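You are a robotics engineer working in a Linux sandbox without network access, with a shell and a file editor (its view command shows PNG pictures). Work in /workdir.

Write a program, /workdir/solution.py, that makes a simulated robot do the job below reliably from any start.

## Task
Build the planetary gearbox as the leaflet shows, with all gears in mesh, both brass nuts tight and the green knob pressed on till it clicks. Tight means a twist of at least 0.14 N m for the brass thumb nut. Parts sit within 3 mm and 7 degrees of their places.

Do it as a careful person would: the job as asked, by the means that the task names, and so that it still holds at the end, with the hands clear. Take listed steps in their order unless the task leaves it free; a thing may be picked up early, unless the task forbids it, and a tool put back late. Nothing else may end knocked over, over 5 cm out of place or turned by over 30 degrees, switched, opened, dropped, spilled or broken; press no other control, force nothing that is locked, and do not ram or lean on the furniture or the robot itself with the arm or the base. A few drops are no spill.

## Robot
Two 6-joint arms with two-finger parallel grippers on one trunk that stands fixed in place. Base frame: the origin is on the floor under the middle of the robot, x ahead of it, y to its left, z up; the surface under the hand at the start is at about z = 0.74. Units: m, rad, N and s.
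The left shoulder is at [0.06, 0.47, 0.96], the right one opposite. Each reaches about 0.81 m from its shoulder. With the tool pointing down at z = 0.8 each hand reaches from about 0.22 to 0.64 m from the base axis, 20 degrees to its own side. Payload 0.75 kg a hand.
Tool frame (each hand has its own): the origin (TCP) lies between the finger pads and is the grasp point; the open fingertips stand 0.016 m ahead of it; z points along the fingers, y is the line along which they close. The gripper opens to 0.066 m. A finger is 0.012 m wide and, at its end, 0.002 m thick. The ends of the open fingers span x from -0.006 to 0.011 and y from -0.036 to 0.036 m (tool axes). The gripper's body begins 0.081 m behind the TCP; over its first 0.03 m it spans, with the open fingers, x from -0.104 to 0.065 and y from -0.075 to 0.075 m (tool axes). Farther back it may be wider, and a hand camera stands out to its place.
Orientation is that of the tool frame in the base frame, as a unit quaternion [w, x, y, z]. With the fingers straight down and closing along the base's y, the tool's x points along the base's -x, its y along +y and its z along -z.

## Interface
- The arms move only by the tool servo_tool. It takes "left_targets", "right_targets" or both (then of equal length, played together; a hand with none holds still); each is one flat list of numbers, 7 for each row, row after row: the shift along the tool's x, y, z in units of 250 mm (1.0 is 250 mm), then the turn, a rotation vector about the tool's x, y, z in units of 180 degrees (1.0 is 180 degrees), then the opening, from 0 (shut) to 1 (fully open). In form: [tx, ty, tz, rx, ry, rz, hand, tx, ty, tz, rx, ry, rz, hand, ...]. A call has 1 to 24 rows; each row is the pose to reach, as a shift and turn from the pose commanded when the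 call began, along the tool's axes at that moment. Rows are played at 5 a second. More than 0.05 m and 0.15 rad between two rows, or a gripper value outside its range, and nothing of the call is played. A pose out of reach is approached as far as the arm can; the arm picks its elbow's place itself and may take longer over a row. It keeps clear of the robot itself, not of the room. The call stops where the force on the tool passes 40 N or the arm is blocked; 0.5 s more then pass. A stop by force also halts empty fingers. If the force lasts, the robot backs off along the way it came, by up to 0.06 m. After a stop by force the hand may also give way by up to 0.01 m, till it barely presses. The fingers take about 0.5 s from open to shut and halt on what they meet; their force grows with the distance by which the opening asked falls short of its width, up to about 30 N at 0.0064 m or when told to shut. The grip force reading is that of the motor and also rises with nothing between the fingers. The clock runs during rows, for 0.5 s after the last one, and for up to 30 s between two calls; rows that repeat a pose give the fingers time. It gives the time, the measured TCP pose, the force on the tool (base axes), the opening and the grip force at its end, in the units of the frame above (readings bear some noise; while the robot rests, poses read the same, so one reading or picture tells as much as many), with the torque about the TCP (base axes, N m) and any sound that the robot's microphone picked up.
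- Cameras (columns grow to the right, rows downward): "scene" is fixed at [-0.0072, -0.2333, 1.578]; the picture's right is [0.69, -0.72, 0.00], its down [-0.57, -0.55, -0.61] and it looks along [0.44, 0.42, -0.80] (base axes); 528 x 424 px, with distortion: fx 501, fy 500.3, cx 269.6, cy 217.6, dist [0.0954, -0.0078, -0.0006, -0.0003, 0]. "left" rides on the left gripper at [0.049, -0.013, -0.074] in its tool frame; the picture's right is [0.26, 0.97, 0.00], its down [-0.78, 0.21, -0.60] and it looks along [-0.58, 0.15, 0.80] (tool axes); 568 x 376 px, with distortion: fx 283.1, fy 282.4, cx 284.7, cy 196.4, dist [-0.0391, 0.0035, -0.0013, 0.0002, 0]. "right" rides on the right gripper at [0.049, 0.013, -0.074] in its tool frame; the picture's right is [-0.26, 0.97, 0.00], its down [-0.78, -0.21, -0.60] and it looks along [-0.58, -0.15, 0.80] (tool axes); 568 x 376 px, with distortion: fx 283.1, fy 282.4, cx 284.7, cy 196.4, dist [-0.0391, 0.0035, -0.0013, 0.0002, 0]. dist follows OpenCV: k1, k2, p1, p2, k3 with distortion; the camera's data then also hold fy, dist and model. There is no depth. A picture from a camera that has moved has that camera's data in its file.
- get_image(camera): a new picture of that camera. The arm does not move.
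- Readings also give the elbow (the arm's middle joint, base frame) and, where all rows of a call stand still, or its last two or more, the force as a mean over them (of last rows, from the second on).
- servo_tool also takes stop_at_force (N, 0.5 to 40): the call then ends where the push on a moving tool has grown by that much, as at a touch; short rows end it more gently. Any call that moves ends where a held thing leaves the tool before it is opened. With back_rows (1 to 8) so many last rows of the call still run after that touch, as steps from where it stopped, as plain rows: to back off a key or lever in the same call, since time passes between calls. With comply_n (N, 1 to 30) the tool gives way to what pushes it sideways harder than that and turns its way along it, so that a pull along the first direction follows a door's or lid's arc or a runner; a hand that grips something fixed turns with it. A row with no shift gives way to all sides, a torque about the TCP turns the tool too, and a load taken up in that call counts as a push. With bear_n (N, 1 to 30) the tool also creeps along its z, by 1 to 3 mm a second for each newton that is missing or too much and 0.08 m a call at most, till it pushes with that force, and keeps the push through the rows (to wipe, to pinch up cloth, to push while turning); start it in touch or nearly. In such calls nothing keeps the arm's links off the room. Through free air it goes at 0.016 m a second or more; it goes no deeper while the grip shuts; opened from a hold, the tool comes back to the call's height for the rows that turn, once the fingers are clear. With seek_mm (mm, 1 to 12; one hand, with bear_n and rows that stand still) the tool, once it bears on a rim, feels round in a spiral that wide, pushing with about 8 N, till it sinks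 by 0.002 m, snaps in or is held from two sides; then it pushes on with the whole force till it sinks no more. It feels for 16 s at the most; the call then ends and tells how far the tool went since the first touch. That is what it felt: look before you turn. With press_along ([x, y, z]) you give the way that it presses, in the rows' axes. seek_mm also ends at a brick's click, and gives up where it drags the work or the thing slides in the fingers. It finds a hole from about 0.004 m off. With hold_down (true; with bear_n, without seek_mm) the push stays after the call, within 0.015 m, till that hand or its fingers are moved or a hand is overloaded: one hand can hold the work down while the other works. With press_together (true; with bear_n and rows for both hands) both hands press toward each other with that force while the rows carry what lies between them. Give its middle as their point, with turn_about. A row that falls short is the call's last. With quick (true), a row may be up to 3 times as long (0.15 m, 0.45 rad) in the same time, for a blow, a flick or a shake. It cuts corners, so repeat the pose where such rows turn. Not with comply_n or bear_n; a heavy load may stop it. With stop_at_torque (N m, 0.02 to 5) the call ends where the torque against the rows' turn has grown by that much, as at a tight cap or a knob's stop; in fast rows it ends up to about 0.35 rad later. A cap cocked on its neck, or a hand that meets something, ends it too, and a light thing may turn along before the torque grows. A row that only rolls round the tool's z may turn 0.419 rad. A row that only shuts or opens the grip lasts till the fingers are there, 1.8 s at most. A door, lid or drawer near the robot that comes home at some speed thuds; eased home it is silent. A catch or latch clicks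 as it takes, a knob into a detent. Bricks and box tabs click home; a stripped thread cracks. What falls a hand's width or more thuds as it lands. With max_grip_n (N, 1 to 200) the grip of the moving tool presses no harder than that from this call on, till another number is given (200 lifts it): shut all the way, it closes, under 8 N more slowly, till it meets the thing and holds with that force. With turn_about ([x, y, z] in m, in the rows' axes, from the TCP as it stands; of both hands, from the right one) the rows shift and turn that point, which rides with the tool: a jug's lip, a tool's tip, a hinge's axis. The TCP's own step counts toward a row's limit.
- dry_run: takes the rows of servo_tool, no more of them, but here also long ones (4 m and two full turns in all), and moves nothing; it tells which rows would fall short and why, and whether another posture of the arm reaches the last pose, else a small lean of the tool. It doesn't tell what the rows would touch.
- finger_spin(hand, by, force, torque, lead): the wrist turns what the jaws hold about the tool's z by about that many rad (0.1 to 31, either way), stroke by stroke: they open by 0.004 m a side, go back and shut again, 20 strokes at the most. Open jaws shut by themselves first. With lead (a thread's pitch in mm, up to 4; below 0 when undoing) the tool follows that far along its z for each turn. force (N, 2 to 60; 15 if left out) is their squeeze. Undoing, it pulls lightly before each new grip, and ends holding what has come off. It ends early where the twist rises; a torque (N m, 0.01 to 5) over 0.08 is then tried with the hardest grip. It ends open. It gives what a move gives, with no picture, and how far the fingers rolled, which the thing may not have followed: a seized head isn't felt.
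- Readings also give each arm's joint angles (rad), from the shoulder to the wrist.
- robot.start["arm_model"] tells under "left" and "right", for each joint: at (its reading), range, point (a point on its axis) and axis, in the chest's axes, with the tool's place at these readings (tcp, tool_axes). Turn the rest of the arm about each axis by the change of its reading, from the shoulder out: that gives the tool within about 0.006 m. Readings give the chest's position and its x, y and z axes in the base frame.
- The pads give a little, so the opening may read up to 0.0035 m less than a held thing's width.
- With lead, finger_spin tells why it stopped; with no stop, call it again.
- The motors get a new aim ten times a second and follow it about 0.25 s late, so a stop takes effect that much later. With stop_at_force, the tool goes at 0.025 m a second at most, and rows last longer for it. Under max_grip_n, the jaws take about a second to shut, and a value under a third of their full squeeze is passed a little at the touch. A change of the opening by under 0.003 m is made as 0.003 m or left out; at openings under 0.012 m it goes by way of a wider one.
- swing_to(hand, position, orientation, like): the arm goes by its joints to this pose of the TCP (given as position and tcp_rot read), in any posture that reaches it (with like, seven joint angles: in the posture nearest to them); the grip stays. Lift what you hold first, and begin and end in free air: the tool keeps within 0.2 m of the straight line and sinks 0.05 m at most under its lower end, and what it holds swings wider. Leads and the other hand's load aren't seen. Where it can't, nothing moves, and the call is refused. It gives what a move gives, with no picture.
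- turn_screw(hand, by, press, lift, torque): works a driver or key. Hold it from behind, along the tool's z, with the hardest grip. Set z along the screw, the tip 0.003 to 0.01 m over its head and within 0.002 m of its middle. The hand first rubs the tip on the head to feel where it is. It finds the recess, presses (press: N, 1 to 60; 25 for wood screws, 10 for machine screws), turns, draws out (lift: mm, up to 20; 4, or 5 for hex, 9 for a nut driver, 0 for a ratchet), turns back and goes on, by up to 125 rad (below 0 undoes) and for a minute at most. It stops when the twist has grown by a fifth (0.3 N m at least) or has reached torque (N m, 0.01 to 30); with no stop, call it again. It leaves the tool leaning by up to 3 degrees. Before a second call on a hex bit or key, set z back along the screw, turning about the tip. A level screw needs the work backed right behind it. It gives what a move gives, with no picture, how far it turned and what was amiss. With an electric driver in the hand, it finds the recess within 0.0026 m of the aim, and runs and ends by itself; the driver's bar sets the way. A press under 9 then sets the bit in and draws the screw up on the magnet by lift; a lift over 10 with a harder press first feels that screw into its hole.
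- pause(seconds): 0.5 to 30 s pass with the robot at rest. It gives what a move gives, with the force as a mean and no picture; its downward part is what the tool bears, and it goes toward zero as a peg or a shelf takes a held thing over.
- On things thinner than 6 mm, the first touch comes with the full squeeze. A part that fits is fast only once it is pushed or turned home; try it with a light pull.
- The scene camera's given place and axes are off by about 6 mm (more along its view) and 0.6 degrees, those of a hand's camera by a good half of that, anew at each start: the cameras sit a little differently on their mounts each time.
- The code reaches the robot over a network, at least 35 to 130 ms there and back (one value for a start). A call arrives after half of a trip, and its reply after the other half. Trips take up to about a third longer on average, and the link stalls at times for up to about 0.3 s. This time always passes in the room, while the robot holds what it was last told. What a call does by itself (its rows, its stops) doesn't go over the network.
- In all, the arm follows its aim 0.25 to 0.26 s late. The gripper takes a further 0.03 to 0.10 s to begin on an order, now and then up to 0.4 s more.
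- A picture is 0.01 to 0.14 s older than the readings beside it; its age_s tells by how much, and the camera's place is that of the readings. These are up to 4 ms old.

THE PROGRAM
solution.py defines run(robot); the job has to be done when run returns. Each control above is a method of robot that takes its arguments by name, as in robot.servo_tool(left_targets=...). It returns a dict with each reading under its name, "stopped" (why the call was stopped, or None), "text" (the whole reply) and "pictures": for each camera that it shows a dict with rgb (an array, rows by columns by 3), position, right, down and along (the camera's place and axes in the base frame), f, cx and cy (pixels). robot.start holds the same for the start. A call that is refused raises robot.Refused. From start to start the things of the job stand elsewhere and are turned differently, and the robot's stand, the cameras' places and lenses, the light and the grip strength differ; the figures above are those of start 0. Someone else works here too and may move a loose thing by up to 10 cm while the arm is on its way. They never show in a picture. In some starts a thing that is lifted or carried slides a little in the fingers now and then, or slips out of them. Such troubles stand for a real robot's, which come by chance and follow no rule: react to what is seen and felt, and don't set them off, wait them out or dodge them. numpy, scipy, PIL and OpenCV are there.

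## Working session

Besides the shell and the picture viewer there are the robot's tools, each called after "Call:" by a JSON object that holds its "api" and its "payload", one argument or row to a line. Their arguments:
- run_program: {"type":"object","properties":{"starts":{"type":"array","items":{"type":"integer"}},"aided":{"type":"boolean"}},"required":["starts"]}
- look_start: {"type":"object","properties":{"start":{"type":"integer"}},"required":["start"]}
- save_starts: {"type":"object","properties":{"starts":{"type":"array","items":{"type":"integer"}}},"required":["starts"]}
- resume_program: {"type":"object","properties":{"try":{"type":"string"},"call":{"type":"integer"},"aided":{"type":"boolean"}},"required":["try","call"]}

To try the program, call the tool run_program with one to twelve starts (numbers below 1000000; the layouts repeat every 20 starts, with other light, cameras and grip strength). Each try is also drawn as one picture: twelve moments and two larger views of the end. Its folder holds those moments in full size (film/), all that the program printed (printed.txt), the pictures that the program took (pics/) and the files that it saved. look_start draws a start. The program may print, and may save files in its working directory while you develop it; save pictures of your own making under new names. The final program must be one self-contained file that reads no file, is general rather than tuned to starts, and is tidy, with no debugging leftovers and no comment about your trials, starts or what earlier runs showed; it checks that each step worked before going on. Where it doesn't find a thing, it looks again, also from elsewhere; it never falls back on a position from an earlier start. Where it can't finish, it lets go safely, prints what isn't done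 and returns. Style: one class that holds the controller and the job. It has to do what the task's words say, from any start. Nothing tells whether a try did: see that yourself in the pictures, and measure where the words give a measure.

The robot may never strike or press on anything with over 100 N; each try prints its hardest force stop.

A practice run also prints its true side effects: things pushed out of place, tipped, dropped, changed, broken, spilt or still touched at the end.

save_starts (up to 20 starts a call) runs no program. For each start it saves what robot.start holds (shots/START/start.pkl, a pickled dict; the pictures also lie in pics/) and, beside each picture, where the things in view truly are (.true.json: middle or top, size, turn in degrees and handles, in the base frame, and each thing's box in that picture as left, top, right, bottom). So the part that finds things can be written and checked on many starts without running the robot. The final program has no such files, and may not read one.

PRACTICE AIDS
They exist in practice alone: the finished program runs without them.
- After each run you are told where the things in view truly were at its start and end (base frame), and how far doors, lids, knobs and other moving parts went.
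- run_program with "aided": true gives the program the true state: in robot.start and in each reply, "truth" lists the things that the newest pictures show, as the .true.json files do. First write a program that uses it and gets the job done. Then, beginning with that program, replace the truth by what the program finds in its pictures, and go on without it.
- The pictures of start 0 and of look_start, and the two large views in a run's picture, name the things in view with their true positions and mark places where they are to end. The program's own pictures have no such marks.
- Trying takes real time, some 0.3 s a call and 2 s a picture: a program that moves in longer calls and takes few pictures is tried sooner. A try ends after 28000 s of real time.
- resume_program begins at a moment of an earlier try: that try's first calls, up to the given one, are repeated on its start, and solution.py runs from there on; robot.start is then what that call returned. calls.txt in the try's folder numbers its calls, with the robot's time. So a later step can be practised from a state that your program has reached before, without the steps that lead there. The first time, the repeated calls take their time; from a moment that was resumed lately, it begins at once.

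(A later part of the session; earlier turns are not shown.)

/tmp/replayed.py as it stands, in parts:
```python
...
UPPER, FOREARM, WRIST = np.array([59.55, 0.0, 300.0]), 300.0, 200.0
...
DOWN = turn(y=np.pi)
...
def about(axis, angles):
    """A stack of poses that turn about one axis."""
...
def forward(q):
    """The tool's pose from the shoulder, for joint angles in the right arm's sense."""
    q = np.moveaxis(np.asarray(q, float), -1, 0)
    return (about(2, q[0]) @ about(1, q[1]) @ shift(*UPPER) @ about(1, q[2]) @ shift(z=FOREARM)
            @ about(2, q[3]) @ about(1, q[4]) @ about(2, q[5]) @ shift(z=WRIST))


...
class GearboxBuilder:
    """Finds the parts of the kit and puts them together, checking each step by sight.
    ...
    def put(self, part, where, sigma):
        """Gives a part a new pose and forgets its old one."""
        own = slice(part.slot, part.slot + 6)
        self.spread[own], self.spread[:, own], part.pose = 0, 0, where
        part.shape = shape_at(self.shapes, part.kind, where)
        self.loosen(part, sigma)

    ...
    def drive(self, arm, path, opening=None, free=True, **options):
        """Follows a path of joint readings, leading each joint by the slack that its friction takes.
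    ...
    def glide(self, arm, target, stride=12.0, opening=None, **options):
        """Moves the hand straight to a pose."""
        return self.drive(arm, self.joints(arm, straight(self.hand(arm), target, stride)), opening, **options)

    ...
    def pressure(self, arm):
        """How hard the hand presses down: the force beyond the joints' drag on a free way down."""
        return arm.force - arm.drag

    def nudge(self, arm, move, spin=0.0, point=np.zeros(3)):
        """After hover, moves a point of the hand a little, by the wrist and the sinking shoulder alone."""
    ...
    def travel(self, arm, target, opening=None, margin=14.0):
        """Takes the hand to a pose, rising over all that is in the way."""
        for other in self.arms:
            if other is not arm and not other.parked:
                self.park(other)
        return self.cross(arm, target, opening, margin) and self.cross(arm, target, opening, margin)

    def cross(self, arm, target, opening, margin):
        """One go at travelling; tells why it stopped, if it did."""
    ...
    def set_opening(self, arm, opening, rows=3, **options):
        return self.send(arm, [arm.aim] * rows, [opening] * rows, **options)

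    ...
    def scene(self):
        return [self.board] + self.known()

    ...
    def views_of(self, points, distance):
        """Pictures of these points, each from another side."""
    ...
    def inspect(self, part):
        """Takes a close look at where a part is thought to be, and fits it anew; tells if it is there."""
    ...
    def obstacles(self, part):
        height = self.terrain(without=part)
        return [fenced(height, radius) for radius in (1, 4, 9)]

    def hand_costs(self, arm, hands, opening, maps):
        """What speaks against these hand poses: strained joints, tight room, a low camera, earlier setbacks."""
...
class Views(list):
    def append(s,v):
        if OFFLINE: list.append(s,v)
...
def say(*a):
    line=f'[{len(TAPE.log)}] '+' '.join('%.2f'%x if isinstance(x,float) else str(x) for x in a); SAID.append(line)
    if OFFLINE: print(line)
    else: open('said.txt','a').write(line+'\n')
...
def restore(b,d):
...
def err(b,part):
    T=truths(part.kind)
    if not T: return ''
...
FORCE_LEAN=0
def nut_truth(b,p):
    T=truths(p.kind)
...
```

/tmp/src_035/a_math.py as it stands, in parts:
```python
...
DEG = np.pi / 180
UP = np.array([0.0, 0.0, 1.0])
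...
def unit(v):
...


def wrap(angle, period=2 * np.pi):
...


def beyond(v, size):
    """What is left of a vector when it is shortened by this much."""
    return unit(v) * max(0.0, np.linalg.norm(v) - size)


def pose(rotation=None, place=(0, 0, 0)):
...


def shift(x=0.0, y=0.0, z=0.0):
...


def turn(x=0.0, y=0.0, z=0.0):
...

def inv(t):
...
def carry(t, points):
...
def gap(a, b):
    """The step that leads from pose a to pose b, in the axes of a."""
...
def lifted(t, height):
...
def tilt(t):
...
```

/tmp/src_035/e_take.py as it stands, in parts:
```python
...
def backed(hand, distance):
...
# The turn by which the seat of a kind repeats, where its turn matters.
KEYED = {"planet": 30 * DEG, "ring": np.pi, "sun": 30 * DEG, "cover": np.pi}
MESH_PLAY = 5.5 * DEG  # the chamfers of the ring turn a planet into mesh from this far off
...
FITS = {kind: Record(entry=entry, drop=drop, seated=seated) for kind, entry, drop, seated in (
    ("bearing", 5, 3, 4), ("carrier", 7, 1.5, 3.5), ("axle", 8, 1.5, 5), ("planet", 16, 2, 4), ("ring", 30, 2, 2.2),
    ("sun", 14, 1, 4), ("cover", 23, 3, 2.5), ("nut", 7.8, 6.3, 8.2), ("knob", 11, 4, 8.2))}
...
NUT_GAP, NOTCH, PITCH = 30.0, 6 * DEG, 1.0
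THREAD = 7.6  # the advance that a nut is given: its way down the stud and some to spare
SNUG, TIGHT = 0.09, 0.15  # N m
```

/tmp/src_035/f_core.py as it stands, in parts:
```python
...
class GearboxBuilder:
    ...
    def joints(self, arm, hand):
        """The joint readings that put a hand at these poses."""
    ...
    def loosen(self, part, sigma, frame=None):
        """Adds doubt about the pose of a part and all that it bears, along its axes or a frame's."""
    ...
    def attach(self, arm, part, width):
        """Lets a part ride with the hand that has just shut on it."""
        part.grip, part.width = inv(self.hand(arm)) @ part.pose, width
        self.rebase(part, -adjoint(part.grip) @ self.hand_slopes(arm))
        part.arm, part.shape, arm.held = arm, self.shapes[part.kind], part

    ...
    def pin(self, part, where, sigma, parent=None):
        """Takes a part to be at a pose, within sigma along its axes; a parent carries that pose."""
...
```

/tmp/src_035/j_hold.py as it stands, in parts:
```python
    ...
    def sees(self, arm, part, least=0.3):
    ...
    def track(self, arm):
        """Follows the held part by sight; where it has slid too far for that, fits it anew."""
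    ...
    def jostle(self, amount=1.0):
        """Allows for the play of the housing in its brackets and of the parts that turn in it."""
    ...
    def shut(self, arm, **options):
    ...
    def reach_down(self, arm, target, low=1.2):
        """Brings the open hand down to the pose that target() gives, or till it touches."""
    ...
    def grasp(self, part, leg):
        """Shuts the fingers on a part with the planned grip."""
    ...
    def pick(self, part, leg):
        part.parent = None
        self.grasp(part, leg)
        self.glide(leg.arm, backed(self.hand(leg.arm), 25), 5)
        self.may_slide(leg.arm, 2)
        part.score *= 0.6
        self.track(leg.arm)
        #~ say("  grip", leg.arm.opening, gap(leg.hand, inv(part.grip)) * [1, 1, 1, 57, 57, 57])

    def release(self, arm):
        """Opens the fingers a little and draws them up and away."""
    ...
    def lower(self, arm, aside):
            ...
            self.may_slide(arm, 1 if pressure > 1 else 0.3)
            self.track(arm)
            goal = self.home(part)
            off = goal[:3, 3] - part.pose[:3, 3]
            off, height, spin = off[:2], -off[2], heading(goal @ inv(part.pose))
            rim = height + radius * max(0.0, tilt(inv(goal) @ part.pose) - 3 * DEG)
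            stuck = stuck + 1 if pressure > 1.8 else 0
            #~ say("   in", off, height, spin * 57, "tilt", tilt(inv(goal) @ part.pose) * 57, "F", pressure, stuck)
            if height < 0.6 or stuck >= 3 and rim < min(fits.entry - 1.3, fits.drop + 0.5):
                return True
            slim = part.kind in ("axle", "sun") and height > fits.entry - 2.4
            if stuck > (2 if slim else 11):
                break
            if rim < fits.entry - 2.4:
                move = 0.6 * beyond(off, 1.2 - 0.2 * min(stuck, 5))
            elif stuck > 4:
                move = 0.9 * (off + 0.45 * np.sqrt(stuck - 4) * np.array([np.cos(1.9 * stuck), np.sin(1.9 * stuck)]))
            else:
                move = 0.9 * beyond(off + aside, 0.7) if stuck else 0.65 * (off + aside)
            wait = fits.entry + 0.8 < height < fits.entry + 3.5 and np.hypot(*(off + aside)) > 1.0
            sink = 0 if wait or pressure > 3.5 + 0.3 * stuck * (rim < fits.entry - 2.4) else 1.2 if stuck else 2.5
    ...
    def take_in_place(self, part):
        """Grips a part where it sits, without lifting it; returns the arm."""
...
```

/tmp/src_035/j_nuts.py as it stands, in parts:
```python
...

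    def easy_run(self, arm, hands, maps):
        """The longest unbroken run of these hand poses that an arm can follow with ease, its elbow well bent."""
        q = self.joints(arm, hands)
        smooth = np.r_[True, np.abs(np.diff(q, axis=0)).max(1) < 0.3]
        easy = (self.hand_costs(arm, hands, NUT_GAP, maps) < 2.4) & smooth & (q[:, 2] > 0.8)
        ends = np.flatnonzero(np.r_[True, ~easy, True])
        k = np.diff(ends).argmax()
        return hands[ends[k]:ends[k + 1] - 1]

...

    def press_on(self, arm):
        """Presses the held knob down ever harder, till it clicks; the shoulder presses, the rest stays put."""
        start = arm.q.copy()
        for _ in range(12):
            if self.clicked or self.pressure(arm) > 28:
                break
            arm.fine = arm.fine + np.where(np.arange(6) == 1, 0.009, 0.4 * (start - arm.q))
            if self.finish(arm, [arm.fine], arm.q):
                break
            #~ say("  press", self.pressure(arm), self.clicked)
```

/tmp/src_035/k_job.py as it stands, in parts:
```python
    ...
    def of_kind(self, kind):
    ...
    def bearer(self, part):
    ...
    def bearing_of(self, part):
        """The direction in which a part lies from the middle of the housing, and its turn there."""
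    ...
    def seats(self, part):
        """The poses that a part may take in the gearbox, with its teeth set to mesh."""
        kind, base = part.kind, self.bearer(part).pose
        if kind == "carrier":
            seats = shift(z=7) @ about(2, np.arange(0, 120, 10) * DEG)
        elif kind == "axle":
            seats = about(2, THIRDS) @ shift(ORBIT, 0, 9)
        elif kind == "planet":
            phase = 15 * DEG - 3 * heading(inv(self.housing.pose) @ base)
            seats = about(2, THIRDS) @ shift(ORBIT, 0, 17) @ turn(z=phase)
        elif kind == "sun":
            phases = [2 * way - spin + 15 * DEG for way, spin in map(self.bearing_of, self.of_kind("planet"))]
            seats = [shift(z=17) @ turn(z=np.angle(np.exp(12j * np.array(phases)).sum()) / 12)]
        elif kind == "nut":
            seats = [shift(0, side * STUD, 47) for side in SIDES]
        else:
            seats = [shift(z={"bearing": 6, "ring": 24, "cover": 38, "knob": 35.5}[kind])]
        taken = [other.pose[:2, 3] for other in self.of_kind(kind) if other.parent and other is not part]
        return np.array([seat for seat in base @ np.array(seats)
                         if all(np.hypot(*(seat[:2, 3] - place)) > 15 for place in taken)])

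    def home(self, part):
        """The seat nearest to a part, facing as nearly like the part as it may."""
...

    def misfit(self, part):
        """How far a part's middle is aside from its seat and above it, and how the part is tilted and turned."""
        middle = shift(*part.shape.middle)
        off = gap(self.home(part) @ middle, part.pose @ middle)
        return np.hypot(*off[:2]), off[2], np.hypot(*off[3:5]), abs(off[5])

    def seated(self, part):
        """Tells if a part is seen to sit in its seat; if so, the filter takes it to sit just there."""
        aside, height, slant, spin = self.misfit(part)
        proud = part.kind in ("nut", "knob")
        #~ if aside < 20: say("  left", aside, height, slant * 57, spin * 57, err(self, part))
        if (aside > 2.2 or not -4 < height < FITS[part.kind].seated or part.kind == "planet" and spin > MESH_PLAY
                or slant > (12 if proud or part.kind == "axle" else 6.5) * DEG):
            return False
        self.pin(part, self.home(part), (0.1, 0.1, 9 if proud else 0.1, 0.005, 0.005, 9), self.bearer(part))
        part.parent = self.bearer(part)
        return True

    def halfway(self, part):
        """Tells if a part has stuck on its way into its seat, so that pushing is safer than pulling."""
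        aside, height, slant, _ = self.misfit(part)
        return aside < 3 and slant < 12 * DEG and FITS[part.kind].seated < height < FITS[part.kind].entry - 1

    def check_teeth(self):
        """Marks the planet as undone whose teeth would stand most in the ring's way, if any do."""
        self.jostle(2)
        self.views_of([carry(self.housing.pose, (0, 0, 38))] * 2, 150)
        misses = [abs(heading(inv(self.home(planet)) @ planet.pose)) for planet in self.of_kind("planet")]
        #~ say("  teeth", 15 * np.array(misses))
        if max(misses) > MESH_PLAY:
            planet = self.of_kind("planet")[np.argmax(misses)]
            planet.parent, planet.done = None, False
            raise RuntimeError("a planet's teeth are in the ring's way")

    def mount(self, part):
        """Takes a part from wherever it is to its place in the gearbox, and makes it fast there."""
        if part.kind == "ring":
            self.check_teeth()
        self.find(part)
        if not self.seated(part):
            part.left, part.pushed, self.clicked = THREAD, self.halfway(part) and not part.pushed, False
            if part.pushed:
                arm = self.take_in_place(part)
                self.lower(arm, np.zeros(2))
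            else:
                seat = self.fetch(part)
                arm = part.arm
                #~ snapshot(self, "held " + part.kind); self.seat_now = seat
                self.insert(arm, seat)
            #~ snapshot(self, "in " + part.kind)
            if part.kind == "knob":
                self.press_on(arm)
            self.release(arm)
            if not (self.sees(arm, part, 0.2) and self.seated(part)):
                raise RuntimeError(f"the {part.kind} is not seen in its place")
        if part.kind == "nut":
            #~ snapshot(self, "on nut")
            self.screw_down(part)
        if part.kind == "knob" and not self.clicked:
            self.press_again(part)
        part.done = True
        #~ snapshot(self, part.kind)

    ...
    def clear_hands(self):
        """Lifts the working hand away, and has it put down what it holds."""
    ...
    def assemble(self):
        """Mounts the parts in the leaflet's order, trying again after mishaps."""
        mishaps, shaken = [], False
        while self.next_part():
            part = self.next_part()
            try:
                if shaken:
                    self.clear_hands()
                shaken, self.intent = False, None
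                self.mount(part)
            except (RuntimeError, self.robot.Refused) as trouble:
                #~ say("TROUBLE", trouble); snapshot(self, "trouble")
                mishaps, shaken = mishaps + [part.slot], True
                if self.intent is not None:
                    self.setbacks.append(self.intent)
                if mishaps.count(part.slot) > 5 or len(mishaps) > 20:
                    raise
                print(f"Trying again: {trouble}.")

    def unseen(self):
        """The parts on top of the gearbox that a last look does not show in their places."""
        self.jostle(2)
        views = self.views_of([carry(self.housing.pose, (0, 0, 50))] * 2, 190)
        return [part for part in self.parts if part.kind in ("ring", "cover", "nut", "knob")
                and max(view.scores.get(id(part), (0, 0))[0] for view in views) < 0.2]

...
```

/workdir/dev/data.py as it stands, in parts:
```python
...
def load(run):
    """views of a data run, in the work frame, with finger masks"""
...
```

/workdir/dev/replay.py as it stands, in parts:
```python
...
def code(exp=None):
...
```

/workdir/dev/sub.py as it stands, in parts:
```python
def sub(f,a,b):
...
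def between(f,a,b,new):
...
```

```bash
cd /workdir; cat dev/sub.py dev/t28.py dev/t31.py dev/mksurv.py dev/hooks.py dev/build.py dev/lg.sh; cat src/e_kin.py
```

```text
def sub(f,a,b):
    p='/workdir/'+(f if '/' in f else 'src/'+f); s=open(p).read(); assert s.count(a)==1,(f,a,s.count(a)); open(p,'w').write(s.replace(a,b))
def between(f,a,b,new):
    p='/workdir/'+(f if '/' in f else 'src/'+f); s=open(p).read(); i=s.index(a); j=s.index(b,i) if b else len(s); open(p,'w').write(s[:i]+new+s[j:])
# survey of a run: clues and fits of one kind.  t28.py RUN KIND
from replay import *
ns=replay(sys.argv[1],'e_all.py',stop=53); globals().update({k:v for k,v in ns.items() if k not in('run','print')})
b=ns['B']; kind=sys.argv[2]; V=b.overview
order=list(CUES); others=[b.housing]+[p for p in b.known()[1:] if order.index(p.kind)<order.index(kind)]
print([p.kind for p in b.known()])
C=clues(kind,V,others,b.ground)
for c in C[:6]:
    sc,w=best_pose(kind,b.shapes,c,V,[b.board]+others,b.ground); print(np.round(c,2),round(sc,2),w[:3,3],tilt(w)/DEG,heading(w)/DEG)
ims=[]
for v in V[int(sys.argv[3]):int(sys.argv[4])]:
    like,valid=likeness(v,CUES[kind][0],others)
    ims+= [v.image[::2,::2,::-1].clip(0,255).astype(np.uint8), np.dstack([like*255*valid,like*255*valid,like*255*valid+80*~valid]).clip(0,255).astype(np.uint8)]
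while len(ims)%4: ims.append(ims[-1]*0)
cv2.imwrite('v/a.png',cv2.resize(np.vstack([np.hstack(ims[k:k+4]) for k in range(0,len(ims),4)]),None,fx=1.3,fy=1.3))
# lying axles in cached surveys: clue ranks, scores and crops
from replay import *
ns=code(); globals().update({k:v for k,v in ns.items() if k not in('run','print')})
class R: start=pickle.load(open('runs/010_start100/tape.pkl','rb'))['start']
b=GearboxBuilder(R); rows=[]
NM={'bearing':'bearing','carrier':'carrier','axle':'axle','planet':'planet gear','ring':'ring gear','sun':'sun','cover':'cover','nut':'nut','knob':'knob'}
for run in sys.argv[1:]:
    d=pickle.load(open(f'dev/surv/{run}.pkl','rb')); restore(b,d['snap'])
    V=[Record(**dict(v,bare=None)) for v in d['views']]
    for v in V: v.image=v.image.astype(np.float32); read_floor(v,b.board)
    f=f'dev/surv/{run}.poses'
    if os.path.exists(f): P=pickle.load(open(f,'rb'))
    else:
        for kind in CUES:
            if kind!='axle':
                for p,t in zip(b.of_kind(kind),[t for t in d['truth'] if NM[kind] in t['name']]):
                    sc,w=best_pose(kind,b.shapes,(1,*(t['at'][:2]),0),V,b.scene(),b.terrain()); b.put(p,w,np.ones(6))
        P=[p.pose for p in b.parts]; pickle.dump(P,open(f,'wb'))
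    for p,w in zip(b.parts,P):
        p.pose=None
        if w is not None and p.kind!='axle': b.put(p,w,np.ones(6))
    A=[t for t in d['truth'] if 'axle' in t['name']]
    C=clues('axle',V,b.known(),b.ground); line=''
    for c in C[:12]:
        t=min(A,key=lambda t:np.hypot(*(t['at'][:2]-c[1:3]))); dist=np.hypot(*(t['at'][:2]-c[1:3])); ly=45<t['tilt']<135
        sc,w=best_pose('axle',b.shapes,c,V,b.scene(),b.terrain())
        line+=f" {'L' if dist<12 and ly else 'S' if dist<12 else '-'}{c[3]}:{c[0]:.2f}/{sc:.2f}"+(f"(d{dist:.0f})" if dist<12 and ly and c[3] else '')
    print(run,sum(45<t['tilt']<135 for t in A),line)
    for t in A:
        if 45<t['tilt']<135:
            ims=[]
            for v in V:
                uv=pixels_of(v,t['at'][None])
                if inside(v,uv,6)[0] and np.isinf(finger_depth(v,unit(t['at'][None]-v.pose[:3,3])))[0]:
                    ims.append((np.linalg.norm(t['at']-v.pose[:3,3]),cv2.resize(cv2.getRectSubPix(v.image,(56,56),tuple(map(float,uv[0]))),None,fx=3,fy=3)[...,::-1]))
            ims=[i for _,i in sorted(ims,key=lambda x:x[0])][:4]; ims+=[np.zeros((168,168,3))]*(4-len(ims)); im=np.hstack(ims).clip(0,255).astype(np.uint8).copy()
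            cv2.putText(im,run,(2,12),0,.45,(0,255,255)); rows.append(im)
if len(rows)%2: rows.append(rows[0]*0)
cv2.imwrite(f'v/{os.environ.get("OUT","a")}.png',np.vstack([np.hstack(rows[k:k+2]) for k in range(0,len(rows),2)]))
# cache the overview of runs: mksurv.py RUN...
from replay import *
for run in sys.argv[1:]:
    ns=code('e_all.py'); G=ns['GearboxBuilder']
    def stop(self,*a,**k): raise End('survey')
    G.candidates=stop
    ns=replay(run,'e_all.py',ns=ns); b=ns['B']; ns['snapshot'](b,'x')
    T=[]
    for l in [ns['P'].T['start']]+[l[2] for l in ns['P'].T['log'][:52]]:
        for t in l.get('truth') or []:
            if not any(u['name']==t['name'] and np.linalg.norm(np.subtract(u['centre'],t['centre']))<.004 for u in T): T.append(t)
    o=[t for t in T if 'board' in t['name']][0]['centre']
    T=[dict(t,at=1000*(np.array(t['centre'])-[*o[:2],.752])) for t in T]
    V=[{k:(x.astype(np.float16) if k=='image' else x) for k,x in vars(v).items() if k not in('arm','sets','scores')} for v in b.overview]
    pickle.dump(dict(views=V,truth=T,snap=ns['SNAPS'][-1][2]),open(f'dev/surv/{run}.pkl','wb')); print(run,len(V),len(T))
import pickle,time,traceback,base64,copy
np.set_printoptions(precision=2,suppress=True,linewidth=200)
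class Views(list):
    def append(s,v):
        if OFFLINE: list.append(s,v)
TRACE=[];VIEWS=Views();SAID=[];SNAP=None;SNAPS=[];OFFLINE=False
def say(*a):
    line=f'[{len(TAPE.log)}] '+' '.join('%.2f'%x if isinstance(x,float) else str(x) for x in a); SAID.append(line)
    if OFFLINE: print(line)
    else: open('said.txt','a').write(line+'\n')
def strip(r):
    r=dict(r); r['pictures']={c:{k:v for k,v in p.items() if k!='rgb'} for c,p in r.get('pictures',{}).items()}; return r
class Tape:
    def __init__(s,robot): s.r=robot; s.start=robot.start; s.Refused=robot.Refused; s.log=[]; s.truth=robot.start.get('truth')
    def __getattr__(s,name):
        def call(**k):
            try: r=getattr(s.r,name)(**k)
            except s.Refused as e:
                s.log.append((name,k,str(e))); say('REFUSED',name,str(e)[:300]); raise
            s.log.append((name,k,strip(r)))
            if r.get('truth'): s.truth=r['truth']
            return r
        return call
def snapshot(b,tag):
    say('SNAP',tag)
    d=dict(spread=b.spread.copy(),arms=[{k:copy.deepcopy(v) for k,v in vars(a).items() if k!='held'} for a in b.arms],
           parts=[{k:(v.name if k=='arm' and v else v.slot if k=='parent' and v else copy.deepcopy(v)) for k,v in vars(p).items() if k!='shape'} for p in [b.housing]+b.parts])
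    SNAPS.append((len(TAPE.log),tag,d))
    if tag=='trouble': dump()
def dump():
    if not OFFLINE: pickle.dump(dict(start=strip(TAPE.start),log=TAPE.log,trace=TRACE,snaps=SNAPS,snap=SNAP),open('tape.pkl','wb'))
def restore(b,d):
    b.spread=d['spread'].copy(); b.overview=[]; b.take_stock=lambda:None
    for a,x in zip(b.arms,d['arms']): vars(a).update(copy.deepcopy(x)); a.held=None
    for p,x in zip([b.housing]+b.parts,d['parts']):
        vars(p).update(copy.deepcopy(x))
        if p.parent: p.parent=([b.housing]+b.parts)[(p.parent-42)//6]
        if 'left' not in x: p.left=THREAD
        if 'pushed' not in x: p.pushed=False
        if 'done' not in x: p.done=bool(p.parent)
        if p.pose is not None: p.shape=shape_at(b.shapes,p.kind,p.pose)
        if p.arm: p.arm=[a for a in b.arms if a.name==p.arm][0]; p.arm.held=p; p.shape=b.shapes[p.kind]
def run(robot):
    global TAPE,B
    TAPE=Tape(robot); t=time.process_time()
    try:
        B=GearboxBuilder(TAPE)
        if SNAP: restore(B,pickle.loads(base64.b64decode(SNAP)))
        experiment(B)
    except Exception: 
        say(traceback.format_exc()); print(traceback.format_exc()[-150:])
    import resource; print('calls',len(TAPE.log),'cpu',round(time.process_time()-t),'MB',resource.getrusage(resource.RUSAGE_SELF).ru_maxrss//1024)
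    dump()
NAME={'bearing':'bearing','carrier':'carrier','axle':'axle','planet':'planet gear','ring':'ring gear','sun':'sun','cover':'cover','nut':'nut','knob':'knob','housing':'housing'}
def truths(kind,truth=None):
    T=truth or TAPE.truth or []; O=[t for t in list(T)+list(TAPE.start.get('truth') or []) if 'board' in t['name']]
    if not O: return []
    return [dict(t,at=1000*(np.array(t['centre'])-[*O[0]['centre'][:2],.752])) for t in T if NAME[kind] in t['name']]
def err(b,part):
    T=truths(part.kind)
    if not T: return ''
    m=carry(part.pose,b.shapes[part.kind].middle); t=min(T,key=lambda t:np.linalg.norm(t['at']-m))
    return f"err {(m-t['at']).round(1)} true {t['at'].round(0)} tilt {tilt(part.pose)/DEG:.0f}/{t['tilt']:.0f}"
def cheat(b,V):
    T=[]
    for l in [TAPE.start]+[l[2] for l in TAPE.log]:
        for t in l.get('truth') or []:
            if not any(u['name']==t['name'] and np.linalg.norm(np.subtract(u['centre'],t['centre']))<.004 for u in T): T.append(t)
    for kind in CUES:
        for p,t in zip([p for p in b.parts if p.kind==kind],truths(kind,T)):
            sc,w=best_pose(kind,b.shapes,(1,*t['at'][:2],int(kind=='axle' and 45<t['tilt']<135)),V,b.scene(),b.terrain())
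            if kind in('ring','cover') and t['tilt']<3: w=shift(*t['at'][:2],t['at'][2]-b.shapes[kind].middle[2])@turn(z=(t['yaw']+90)*DEG)
            b.put(p,w,(1.5,1.5,1.5,.08,.08,.08)); b.rest(p); say(kind,sc,w[:3,3],tilt(p.pose)/DEG)
def lean(h): return np.arctan2(h[2,0],-h[2,2])/DEG
FORCE_LEAN=0
def nut_truth(b,p):
    T=truths(p.kind)
    if not T: return ''
    t=min(T,key=lambda t:np.linalg.norm(t['at']-p.pose[:3,3])); return f"true {t['at'].round(0)} yaw {t['yaw']} tilt {t['tilt']}"
"""build.py final | build.py dev EXPERIMENT.py [snapshot.pkl]"""
import sys,glob,re,base64
src=''.join(open(f).read() for f in sorted(glob.glob('/workdir/src/[a-z]_*.py')))
if sys.argv[1]=='final':
    out=re.sub(r'(?m)^ *#~ .*\n','',src)
else:
    out=re.sub(r'(?m)^( *)#~ ',r'\1',src)+'\n\n'+open('/workdir/dev/hooks.py').read()+'\n'+open(sys.argv[2]).read()
    if len(sys.argv)>3: out+='\nSNAP=%r\n'%base64.b64encode(open(sys.argv[3],'rb').read())
open('/workdir/solution.py','w').write(out); compile(out,'solution.py','exec'); print(len(out.splitlines()),'lines')
#!/bin/bash
# compact log: lg.sh RUNGLOB [lines]
cat $(ls -d /workdir/runs/$1*|head -1)/said.txt | grep -v "   reach\|sees\|  at\|  shut\|SNAP\|found\|calib\|board\|  grip" | awk '/   in /{n++; last=$0; next} {if(n)print n" steps; last:",last; n=0; print} END{if(n)print n" steps; last:",last}' | tr -s ' ' | cut -c1-170 | tail -${2:-70}
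# ---------------------------------------------------------------- the arm

UPPER, FOREARM, WRIST = np.array([59.55, 0.0, 300.0]), 300.0, 200.0
TIP = shift(2.3, 0, 16.7)
DOWN = turn(y=np.pi)
JOINT_LOW = np.array([-2.6, -1.2, 0.47, -2.2, 0.35, -2.9])
JOINT_HIGH = np.array([2.6, 1.19, 2.55, 2.2, 2.05, 2.9])
JOINT_EASE = np.array([0.2, 0.2, 0.42, 0.3, 0.4, 0.12])
TRUNK = (165, -100)  # from the shoulder: the hand must stay ahead of this x or above this z
FINE_JOINTS = np.array([False, True, False, True, True, True])


def about(axis, angles):
    """A stack of poses that turn about one axis."""
    angles = np.asarray(angles, float)
    t = np.tile(np.eye(4), angles.shape + (1, 1))
    i, j = (axis + 1) % 3, (axis + 2) % 3
    t[..., i, i] = t[..., j, j] = np.cos(angles)
    t[..., j, i], t[..., i, j] = np.sin(angles), -np.sin(angles)
    return t


def forward(q):
    """The tool's pose from the shoulder, for joint angles in the right arm's sense."""
    q = np.moveaxis(np.asarray(q, float), -1, 0)
    return (about(2, q[0]) @ about(1, q[1]) @ shift(*UPPER) @ about(1, q[2]) @ shift(z=FOREARM)
            @ about(2, q[3]) @ about(1, q[4]) @ about(2, q[5]) @ shift(z=WRIST))


def backward(tool):
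    """The joint angles for tool poses; beyond its reach the arm comes out stretched."""
    x, y, z = np.moveaxis(tool[..., :3, 3] - WRIST * tool[..., :3, 2], -1, 0)
    upper, kink = np.linalg.norm(UPPER), np.arctan2(UPPER[0], UPPER[2])
    d = np.clip(np.sqrt(x * x + y * y + z * z), 60, upper + FOREARM - 0.8)
    waist = np.arctan2(y, x)
    shoulder = (np.arctan2(np.hypot(x, y), z) - kink
                - np.arccos((upper ** 2 + d * d - FOREARM ** 2) / (2 * upper * d)))
    elbow = np.arccos((d * d - upper ** 2 - FOREARM ** 2) / (2 * upper * FOREARM)) + kink
    m = about(1, -shoulder - elbow) @ about(2, -waist) @ tool
    return np.stack([waist, shoulder, elbow, np.arctan2(m[..., 1, 2], m[..., 0, 2]),
                     np.arccos(np.clip(m[..., 2, 2], -1, 1)),
                     np.arctan2(m[..., 2, 1], -m[..., 2, 0])], -1)


def jacobian(q):
    """The step of the hand, in its own axes, for each radian of each joint."""
    d = inv(forward(q) @ TIP) @ forward(q + 1e-5 * np.eye(6)) @ TIP
    return np.array([d[:, 0, 3], d[:, 1, 3], d[:, 2, 3], d[:, 2, 1], d[:, 0, 2], d[:, 1, 0]]) / 1e-5


def strain(q):
    """A cost for postures that stretch the arm, crowd the trunk or near the joints' ends; infinite beyond these."""
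    room = np.minimum(q - JOINT_LOW, JOINT_HIGH - q)
    palm = forward(q) @ [0, 0, -95, 1]
    leeway = np.hypot(np.maximum(palm[..., 0] - TRUNK[0], 0), np.maximum(palm[..., 2] - TRUNK[1], 0))
    cost = ((np.clip(1 - room / JOINT_EASE, 0, 1) ** 2).sum(-1) + 3 * np.clip((0.82 - q[..., 2]) / 0.3, 0, 9) ** 2
            + 3 * np.clip(2 - leeway / 30, 0, 2) ** 2)
    return np.where(room.min(-1) < 0, np.inf, cost)


def straight(a, b, stride=12.0, twist=0.1):
    """Poses along the straight way from a to b, without a."""
    d = gap(a, b)
    count = int(max(np.linalg.norm(d[:3]) / stride, np.linalg.norm(d[3:]) / twist)) + 1
    return np.array([a @ step(d * k / count) for k in range(1, count + 1)])


def slack(q):
    """How far each joint's aim leads the joint when it moves down (row 0) or up (row 1) in angle."""
    forearm = 3.6 * np.sin(q[1] + q[2])
    load = forearm + 6.6 * np.sin(q[1] + 0.2)
    return 1e-3 * np.array([[-2, -12 - 4.7 * load, -2 - 3 * forearm, -1, -2, -1],
                            [2, 8 - 1.8 * load, 5 - forearm, 1, 0, 1]])


def adjoint(t):
    """Takes a small step in the frame of a parent to the frame that has the pose t in it."""
    r = t[:3, :3].T
    return np.block([[r, r @ np.cross(np.eye(3), -t[:3, 3])], [np.zeros((3, 3)), r]])
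```

```bash
cd /workdir; PYTHONPATH=dev:$PYTHONPATH python - <<'EOF'
from sub import *
# ---- teeth
sub('a_math.py','''def beyond(v, size):''','''def mean_angle(angles, period):
    return np.angle(np.exp(2j * np.pi * np.array(angles) / period).sum()) * period / (2 * np.pi)


def beyond(v, size):''')
sub('e_take.py','''KEYED = {"planet": 30 * DEG, "ring": np.pi, "sun": 30 * DEG, "cover": np.pi}''','''TOOTH = 30 * DEG
KEYED = {"planet": TOOTH, "ring": np.pi, "sun": TOOTH, "cover": np.pi}''')
sub('k_job.py','''            phase = 15 * DEG - 3 * heading''','''            phase = TOOTH / 2 - 3 * heading''')
sub('k_job.py','''            phases = [2 * way - spin + 15 * DEG for way, spin in map(self.bearing_of, self.of_kind("planet"))]
            seats = [shift(z=17) @ turn(z=np.angle(np.exp(12j * np.array(phases)).sum()) / 12)]''','''            phases = [2 * way - spin + TOOTH / 2 for way, spin in map(self.bearing_of, self.of_kind("planet"))]
            seats = [shift(z=17) @ turn(z=mean_angle(phases, TOOTH))]''')
between('k_job.py','    def misfit(self, part):','    def mount(self, part):','''    def misfit(self, part):
        """How far a part's middle is aside from its seat and above it, and how the part is tilted."""
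        middle = shift(*part.shape.middle)
        off = gap(self.home(part) @ middle, part.pose @ middle)
        return np.hypot(*off[:2]), off[2], np.hypot(*off[3:5])

    def seated(self, part):
        """Tells if a part is seen to sit in its seat; if so, the filter takes it to sit just there."""
        aside, height, slant = self.misfit(part)
        threaded, proud = part.left < THREAD - 1, part.kind in ("nut", "knob")
        #~ if aside < 20: say("  left", aside, height, slant * 57, err(self, part))
        if not (aside < 2.2 and -4 < height < FITS[part.kind].seated or threaded and aside < 9):
            return False
        if slant > (12 if proud or part.kind == "axle" else 6.5) * DEG and not threaded:
            return False
        rise = max(0.0, part.left - SPARE) * (part.kind == "nut")
        self.pin(part, lifted(self.home(part), rise), (0.1, 0.1, {"nut": 1, "knob": 9}.get(part.kind, 0.1), 0.005, 0.005, 9),
                 self.bearer(part))
        part.parent = self.bearer(part)
        return True

    def let_go(self, arm):
        """Lets go of the held part, and makes sure that it has stayed in its seat."""
        part = arm.held
        self.release(arm)
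        if not (self.sees(arm, part, 0.2) and self.seated(part) or self.inspect(part) and self.seated(part)):
            part.done = False
            raise RuntimeError(f"the {part.kind} is not seen in its place")

    def halfway(self, part):
        """Tells if a part has stuck on its way into its seat, so that pushing is safer than pulling."""
        aside, height, slant = self.misfit(part)
        return aside < 3 and slant < 12 * DEG and FITS[part.kind].seated < height < FITS[part.kind].entry - 1

    def mismatch(self, planet):
        """How far a planet's teeth are turned from where they suit the ring's."""
        way, spin = self.bearing_of(planet)
        return wrap(spin + 2 * way - TOOTH / 2, TOOTH)

    def set_teeth(self, arm):
        """Turns the held planet on its axle, and swings the carrier by it, till all planets suit the ring."""
        part, others = arm.held, [planet for planet in self.of_kind("planet") if planet.parent]
        for _ in range(8):
            self.jostle()
            self.track(arm)
            swing, own = -mean_angle([self.mismatch(planet) for planet in others], TOOTH) / 3, self.mismatch(part)
            #~ say("   teeth", swing * 57, own * 57, np.array([self.mismatch(p) * 57 for p in others]), self.pressure(arm))
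            if max(3 * abs(swing), abs(own)) < 0.4 * MESH_PLAY:
                break
            move = swing * np.cross(UP, part.pose[:3, 3] - self.housing.pose[:3, 3])
            self.nudge(arm, 0.8 * move * [1, 1, 0], -0.8 * (own + 2 * swing), part.grip[:3, 3])

    def check_teeth(self):
        """Makes sure that no planet's teeth are in the ring's way; corrects them by the odd one out."""
        planets = self.of_kind("planet")
        for _ in range(5):
            self.jostle(2)
            self.views_of([carry(self.housing.pose, (0, 0, 38))] * 2, 150)
            misses = np.array([self.mismatch(planet) for planet in planets])
            #~ say("  teeth", 57 * misses)
            if np.abs(misses).max() < MESH_PLAY:
                return
            arm = self.take_in_place(planets[np.abs(wrap(misses - mean_angle(misses, TOOTH), TOOTH)).argmax()])
            self.set_teeth(arm)
            self.let_go(arm)
        raise RuntimeError("the planets' teeth stay in the ring's way")

''')
sub('k_job.py','''            if part.kind == "knob":
                self.press_on(arm)
            self.release(arm)
            if not (self.sees(arm, part, 0.2) and self.seated(part)):
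                raise RuntimeError(f"the {part.kind} is not seen in its place")
''','''            if part.kind == "planet":
                self.set_teeth(arm)
            if part.kind == "knob":
                self.press_on(arm)
            self.let_go(arm)
''')
sub('k_job.py','''        self.press_on(arm)
        self.release(arm)
        if not self.clicked:''','''        self.press_on(arm)
        self.let_go(arm)
        if not self.clicked:''')
sub('k_job.py','''                if shaken:
                    self.clear_hands()
''','''                if shaken:
                    self.clear_hands()
                    self.look_over(8)
''')
sub('k_job.py','''    def unseen(self):
        """The parts on top of the gearbox that a last look does not show in their places."""
        self.jostle(2)
        views = self.views_of([carry(self.housing.pose, (0, 0, 50))] * 2, 190)
''','''    def look_over(self, amount):
        """Two pictures of the gearbox, after it may have been jostled by this much."""
        self.jostle(amount)
        return self.views_of([carry(self.housing.pose, (0, 0, 50))] * 2, 190)

    def unseen(self):
        """The parts on top of the gearbox that a last look does not show in their places."""
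        views = self.look_over(2)
''')
sub('j_hold.py','''        part.parent = None
        self.grasp(part, leg)''','''        self.grasp(part, leg)''')
sub('f_core.py','''        part.arm, part.shape, arm.held = arm, self.shapes[part.kind], part''','''        part.arm, part.parent, part.shape, arm.held = arm, None, self.shapes[part.kind], part''')
# ---- nuts
sub('e_take.py','''THREAD = 7.6  # the advance that a nut is given: its way down the stud and some to spare''','''SPARE = 1.2
THREAD = 6.1 + SPARE  # the advance that a nut is given: its way down the stud and some to spare''')
between('j_nuts.py','    def easy_run(','    def press_on(','''    def easy_run(self, arm, hands, maps, bend):
        """The longest unbroken run of these hand poses that an arm can follow with ease, its elbow so much bent."""
        q = self.joints(arm, hands)
        smooth = np.r_[True, np.abs(np.diff(q, axis=0)).max(1) < 0.3]
        easy = (self.hand_costs(arm, hands, NUT_GAP, maps) < 2.4) & smooth & (q[:, 2] > bend)
        ends = np.flatnonzero(np.r_[True, ~easy, True])
        k = np.diff(ends).argmax()
        return hands[ends[k]:ends[k + 1] - 1]

    def stroke_round(self, nut):
        """The arm with the longest clockwise stroke round a nut, and its hand poses about the origin.

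        The straighter the elbow, the more the joints' friction reads as a force, which stops the arm.
        """
        centre, maps, strokes = shift(*self.home(nut)[:3, 3]), self.obstacles(nut), []
        for bend in (1.0, 0.9, 0.8):
            for arm in self.arms:
                for lean in np.r_[0, 15:46:5, -45:-14:5] * DEG:
                    #~ if FORCE_LEAN and abs(lean / DEG) < FORCE_LEAN: continue
                    hands = (shift(z=6.5 + 4 * abs(np.sin(lean))) @ about(2, -np.arange(110) * NOTCH)
                             @ DOWN @ turn(y=lean) @ shift(z=2))
                    run = inv(centre) @ self.easy_run(arm, centre @ hands, maps, bend)[:46]
                    strokes.append((len(run) - 6 * abs(lean), arm, run))
            arm, run = max(strokes, key=lambda stroke: stroke[0])[1:]
            if len(run) > 10:
                break
        if len(run) < 4:
            raise RuntimeError("no hand can turn the nut")
        return arm, run

    def leave(self, arm, nut):
        """Lifts the open fingers off a nut. It centres them first, as they would drag the work along."""
        hand = self.hand(arm)
        off = carry(inv(hand), carry(nut.pose, nut.shape.middle))
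        if abs(off[1]) > 2.5 and np.linalg.norm(off) < 22:
            self.glide(arm, hand @ shift(y=off[1]))
        self.glide(arm, backed(self.hand(arm), 25), 5)

    def straddle(self, arm, nut, hand):
        """Sets the open fingers round a nut, unless they stand there already; hand is from the nut."""
        def target():
            return shift(*nut.pose[:3, 3]) @ hand

        self.jostle()
        off = gap(target(), self.hand(arm))
        if np.linalg.norm(off[:3]) > 6 or np.linalg.norm(off[3:]) > 0.1:
            self.leave(arm, nut)
            self.travel(arm, backed(target(), 22), NUT_GAP)
        self.sees(arm, nut)
        off = self.hand(arm)[:3, 3] - target()[:3, 3]
        if np.hypot(*off[:2]) > 1.8 or not -1.5 < off[2] < 2.2:
            self.reach_down(arm, target)

    def stroke(self, arm, nut, hands, **options):
        """Grips a nut, turns it along these hand poses, lets go and turns back; tells if the torque stopped it."""
        self.straddle(arm, nut, hands[0])
        self.shut(arm)
        if abs(arm.opening - 19.4) > 2:
            self.set_opening(arm, NUT_GAP)
            raise RuntimeError("the fingers did not close on the nut")
        centre, start = carry(nut.pose, (0, 0, 8)), self.hand(arm)
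        to_wrist = unit(carry(arm.shoulder @ forward(arm.q + arm.zeros), (0, 0, -WRIST)) - centre)
        axis = to_wrist if to_wrist[2] > np.cos(3 * DEG) else UP
        path = np.array([shift(*centre) @ turn(*-k * NOTCH * axis) @ shift(*-centre) @ start for k in range(len(hands))])

        def reached():
            return np.argmin([np.linalg.norm(gap(hand, self.hand(arm))[3:]) for hand in path])

        stopped = self.drive(arm, self.joints(arm, path[1:]), free=False, **options)
        height, advance = gap(self.home(nut), nut.pose)[2], PITCH * reached() * NOTCH / (2 * np.pi)
        #~ say("  stroke", reached() * 6, (stopped or "")[-75:-60], arm.opening, arm.twist, round(arm.force), (self.hand(arm)[:3, 3] - path[reached(), :3, 3]).round(1), nut.left, height, nut_truth(self, nut))
        self.set_opening(arm, NUT_GAP, 2)
        for _ in range(3):
            if not self.drive(arm, self.joints(arm, path[reached()::-1])):
                break
        nut.left = max(nut.left, height + 0.8 if height > 2 else 0) - advance
        nut.pose = lifted(nut.pose, -np.clip(height, 0, advance))
        self.loosen(nut, (0, 0, 0.1 + 0.4 * advance, 0, 0, 0))
        return "torque" in (stopped or "")

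    def screw_down(self, nut):
        """Runs a nut down its stud and pulls it up till the pads slip, which takes more than the twist asked for.

        An upright hand feels the twist. A leaning one cannot, beside the friction of its joints;
        it goes by the nut's height and gives it more turns than its thread holds, the last in short strokes.
        """
        arm, hands = self.stroke_round(nut)
        upright = tilt(hands[0] @ DOWN) < 0.01
        #~ say("== screw", arm.name, len(hands) * 6 - 6, lean(hands[0]), self.joints(arm, shift(*nut.pose[:3, 3]) @ hands)[:, 2].min())
        self.travel(arm, backed(shift(*nut.pose[:3, 3]) @ hands[0], 22), NUT_GAP)
        for _ in range(int(12 * 60 / (len(hands) - 1)) + 18):
            if nut.left <= 0:
                break
            if not upright:
                self.stroke(arm, nut, hands[:max(10, int((nut.left - SPARE - 0.2) * 60))])
            elif self.stroke(arm, nut, hands, stop_at_torque=SNUG):
                self.stroke(arm, nut, hands[:7])
                if self.stroke(arm, nut, hands[:7], stop_at_torque=TIGHT):
                    nut.left = 0
        for _ in range(3 * upright):
            self.stroke(arm, nut, hands[:7])
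        self.leave(arm, nut)
        if nut.left > 0:
            raise RuntimeError("the nut does not go down")

''')
sub('j_hold.py','''            if height < 0.6 or stuck >= 3 and rim < min(fits.entry - 1.3, fits.drop + 0.5):
                return True
''','''            if height < 0.6 or stuck >= 3 and rim < min(fits.entry - 1.3, fits.drop + 0.5):
                return True
            if part.kind == "nut" and stuck >= 3 and np.hypot(*off) < 0.6 and rim < fits.entry + 0.3:
                return True
''')
EOF
grep -n "misfit\|\.left" src/*.py | head -30; cat dev/t19.py
```

```text
src/d_see.py:180:def edge_misfit(edges, sigma):
src/d_see.py:218:                off, trust, by_camera, by_body = edge_misfit(edges, sigma)
src/j_nuts.py:74:        #~ say("  stroke", reached() * 6, (stopped or "")[-75:-60], arm.opening, arm.twist, round(arm.force), (self.hand(arm)[:3, 3] - path[reached(), :3, 3]).round(1), nut.left, height, nut_truth(self, nut))
src/j_nuts.py:79:        nut.left = max(nut.left, height + 0.8 if height > 2 else 0) - advance
src/j_nuts.py:95:            if nut.left <= 0:
src/j_nuts.py:98:                self.stroke(arm, nut, hands[:max(10, int((nut.left - SPARE - 0.2) * 60))])
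src/j_nuts.py:102:                    nut.left = 0
src/j_nuts.py:106:        if nut.left > 0:
src/k_job.py:46:    def misfit(self, part):
src/k_job.py:54:        aside, height, slant = self.misfit(part)
src/k_job.py:55:        threaded, proud = part.left < THREAD - 1, part.kind in ("nut", "knob")
src/k_job.py:61:        rise = max(0.0, part.left - SPARE) * (part.kind == "nut")
src/k_job.py:77:        aside, height, slant = self.misfit(part)
src/k_job.py:119:            part.left, part.pushed, self.clicked = THREAD, self.halfway(part) and not part.pushed, False
from replay import *
import time
ns=code(); globals().update({k:v for k,v in ns.items() if k not in('run','print')})
D=pickle.load(open('dev/survey.pkl','rb'))
NAME={'bearing':'bearing','carrier':'carrier','axle':'axle','planet':'planet gear','ring':'ring gear','sun':'sun','cover':'cover','nut':'nut','knob':'knob'}
class R: start=pickle.load(open('runs/010_start100/tape.pkl','rb'))['start']
t0=time.time(); b=GearboxBuilder(R); print('init',time.time()-t0,{k:len(g.hands) for k,g in b.grips.items()},[len(x) for x in hand_skin(20)])
import resource; print('MB',resource.getrusage(resource.RUSAGE_SELF).ru_maxrss//1024)
def lean(h): return np.arctan2(h[2,0],-h[2,2])/DEG
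try: POSES=pickle.load(open('dev/poses.pkl','rb'))
except Exception: POSES={}
for run in sys.argv[1:]:
    d=D['010_start'+run]; restore(b,d['snap'])
    if run not in POSES:
        V=[Record(**v) for v in d['views']]
        for v in V: v.image=v.image.astype(np.float32)
        for kind in CUES:
            for p,t in zip([p for p in b.parts if p.kind==kind],[t for t in d['truth'] if NAME[kind] in t['name']]):
                sc,w=best_pose(kind,b.shapes,(1,*t['at'][:2],int(kind=='axle' and 45<t['tilt']<135)),V,b.scene(),b.terrain()); b.put(p,w,np.ones(6))
        POSES[run]=[p.pose for p in b.parts]; pickle.dump(POSES,open('dev/poses.pkl','wb'))
    for p,w in zip(b.parts,POSES[run]):
        if w is not None: b.put(p,w,np.ones(6))
    print('==',run); n={}; t0=time.time()
    for p in b.parts:
        if p.pose is None: continue
        k=n[p.kind]=n.get(p.kind,-1)+1; C=b.parts[1].pose
        G={'bearing':lambda:[shift(z=6)],'carrier':lambda:[shift(z=7)@turn(z=a*DEG) for a in range(0,120,10)],'axle':lambda:[C@turn(z=k*120*DEG)@shift(30,0,9)],'planet':lambda:[C@turn(z=k*120*DEG)@shift(30,0,17)],
           'ring':lambda:[shift(z=24)],'sun':lambda:[shift(z=17)],'cover':lambda:[shift(z=38)],'nut':lambda:[shift(0,62*(2*k-1),47)],'knob':lambda:[shift(z=52)]}[p.kind]()
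        line=f'{p.kind[:4]}{tilt(p.pose)/DEG:.0f}:'
        for _ in range(4):
            L=b.plan(p,lifted(np.array(G),FITS[p.kind].drop),direct=not b.faint(p))
            if L is None: line+=' NONE'; b.put(p,G[0],np.ones(6)); break
            same=likenesses(p.kind,b.shapes[p.kind]); 
            line+=f" {L.arm.name[0]}{lean(p.pose@L.hand):.0f}"+('' if L.final else f">({L.place[0,3]:.0f},{L.place[1,3]:.0f},t{tilt(L.place)/DEG:.0f})")+f" c{L.cost:.1f}"
            b.put(p,G[L.goal] if L.final else lifted(L.place,-1),np.ones(6))
            if L.final: break
        print(line,end=' | ')
    print(round(time.time()-t0),'s')
print('MB',resource.getrusage(resource.RUSAGE_SELF).ru_maxrss//1024)
```

```bash
cd /workdir; cat > dev/t32.py <<'EOF'
# strokes round the nuts for all layouts
from replay import *
import json,glob
ns=code(); globals().update({k:v for k,v in ns.items() if k not in('run','print')})
class R: start=pickle.load(open('runs/010_start100/tape.pkl','rb'))['start']
b=GearboxBuilder(R); d=pickle.load(open('dev/surv/035_start101.pkl','rb')); restore(b,d['snap'])
def lean(h): return np.arctan2(h[2,0],-h[2,2])/DEG
for s in range(20):
    T=json.load(open(glob.glob(f'shots/{s}/pics/*scene.true.json')[0])); T=T if isinstance(T,list) else T.get('things',T)
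    h=[t for t in T if 'board' in t['name']][0]; c=1000*np.array(h['centre'])
    for a in b.arms: a.shoulder=shift(*(a.origin-[c[0],c[1],752])); a.zeros*=0
    for p in b.parts: p.pose=None
    for k,z in (('ring',24),('sun',17),('cover',38)): b.put(b.of_kind(k)[0],shift(z=z),np.ones(6))
    line=f'{s} {c[:2].round()} '
    for p,y in zip(b.of_kind('nut'),(-62,62)): b.put(p,shift(0,y,53),np.ones(6))
    for p in b.of_kind('nut'):
        arm,H=b.stroke_round(p); q=b.joints(arm,shift(*p.pose[:3,3])@H); line+=f'| {arm.name} {len(H)*6-6} lean {lean(H[0]):.0f} elbow {q[:,2].min():.2f} sh {q[:,1].max():.2f}'
    print(line)
EOF
python dev/t32.py 2>&1 | tail -22
```

```text
0 [480. 170.] | left 168 lean -15 elbow 1.02 sh 0.86| left 270 lean -0 elbow 1.45 sh 0.62
1 [580. -30.] | right 72 lean -35 elbow 1.04 sh 0.90| left 66 lean -40 elbow 0.86 sh 1.01
2 [430.  70.] | left 126 lean -30 elbow 1.02 sh 0.89| left 270 lean -0 elbow 1.35 sh 0.67
3 [430.  70.] | left 126 lean -30 elbow 1.02 sh 0.89| left 270 lean -0 elbow 1.35 sh 0.67
4 [530. -30.] | right 114 lean -30 elbow 1.01 sh 0.90| left 78 lean -35 elbow 1.00 sh 0.92
5 [530.  70.] | left 66 lean -35 elbow 0.96 sh 0.94| left 144 lean -30 elbow 1.00 sh 0.90
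6 [580. 120.] | left 66 lean -35 elbow 0.91 sh 0.96| left 120 lean -30 elbow 1.04 sh 0.88
7 [580.  70.] | left 48 lean -40 elbow 0.84 sh 1.02| left 102 lean -35 elbow 1.03 sh 0.90
8 [530.  70.] | left 66 lean -35 elbow 0.96 sh 0.94| left 144 lean -30 elbow 1.00 sh 0.90
9 [430.  20.] | right 150 lean -15 elbow 1.00 sh 0.87| left 270 lean -0 elbow 1.12 sh 0.80
10 [480.  20.] | right 114 lean -30 elbow 1.03 sh 0.89| left 144 lean -25 elbow 1.02 sh 0.88
11 [530. 120.] | left 96 lean -35 elbow 1.03 sh 0.90| left 270 lean -0 elbow 1.00 sh 0.86
12 [480. -30.] | right 150 lean -15 elbow 1.00 sh 0.87| left 114 lean -35 elbow 1.03 sh 0.91
13 [430. 120.] | left 168 lean -15 elbow 1.02 sh 0.85| left 270 lean -0 elbow 1.53 sh 0.58
14 [530. 170.] | left 126 lean -30 elbow 1.00 sh 0.90| left 270 lean -0 elbow 1.18 sh 0.76
15 [530. 120.] | left 96 lean -35 elbow 1.03 sh 0.90| left 270 lean -0 elbow 1.00 sh 0.86
16 [430.  70.] | left 126 lean -30 elbow 1.02 sh 0.89| left 270 lean -0 elbow 1.35 sh 0.67
17 [480. 120.] | left 126 lean -25 elbow 1.01 sh 0.88| left 270 lean -0 elbow 1.30 sh 0.70
18 [430.  70.] | left 126 lean -30 elbow 1.02 sh 0.89| left 270 lean -0 elbow 1.35 sh 0.67
19 [430. 170.] | left 270 lean -0 elbow 1.24 sh 0.73| left 270 lean -0 elbow 1.67 sh 0.50
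```

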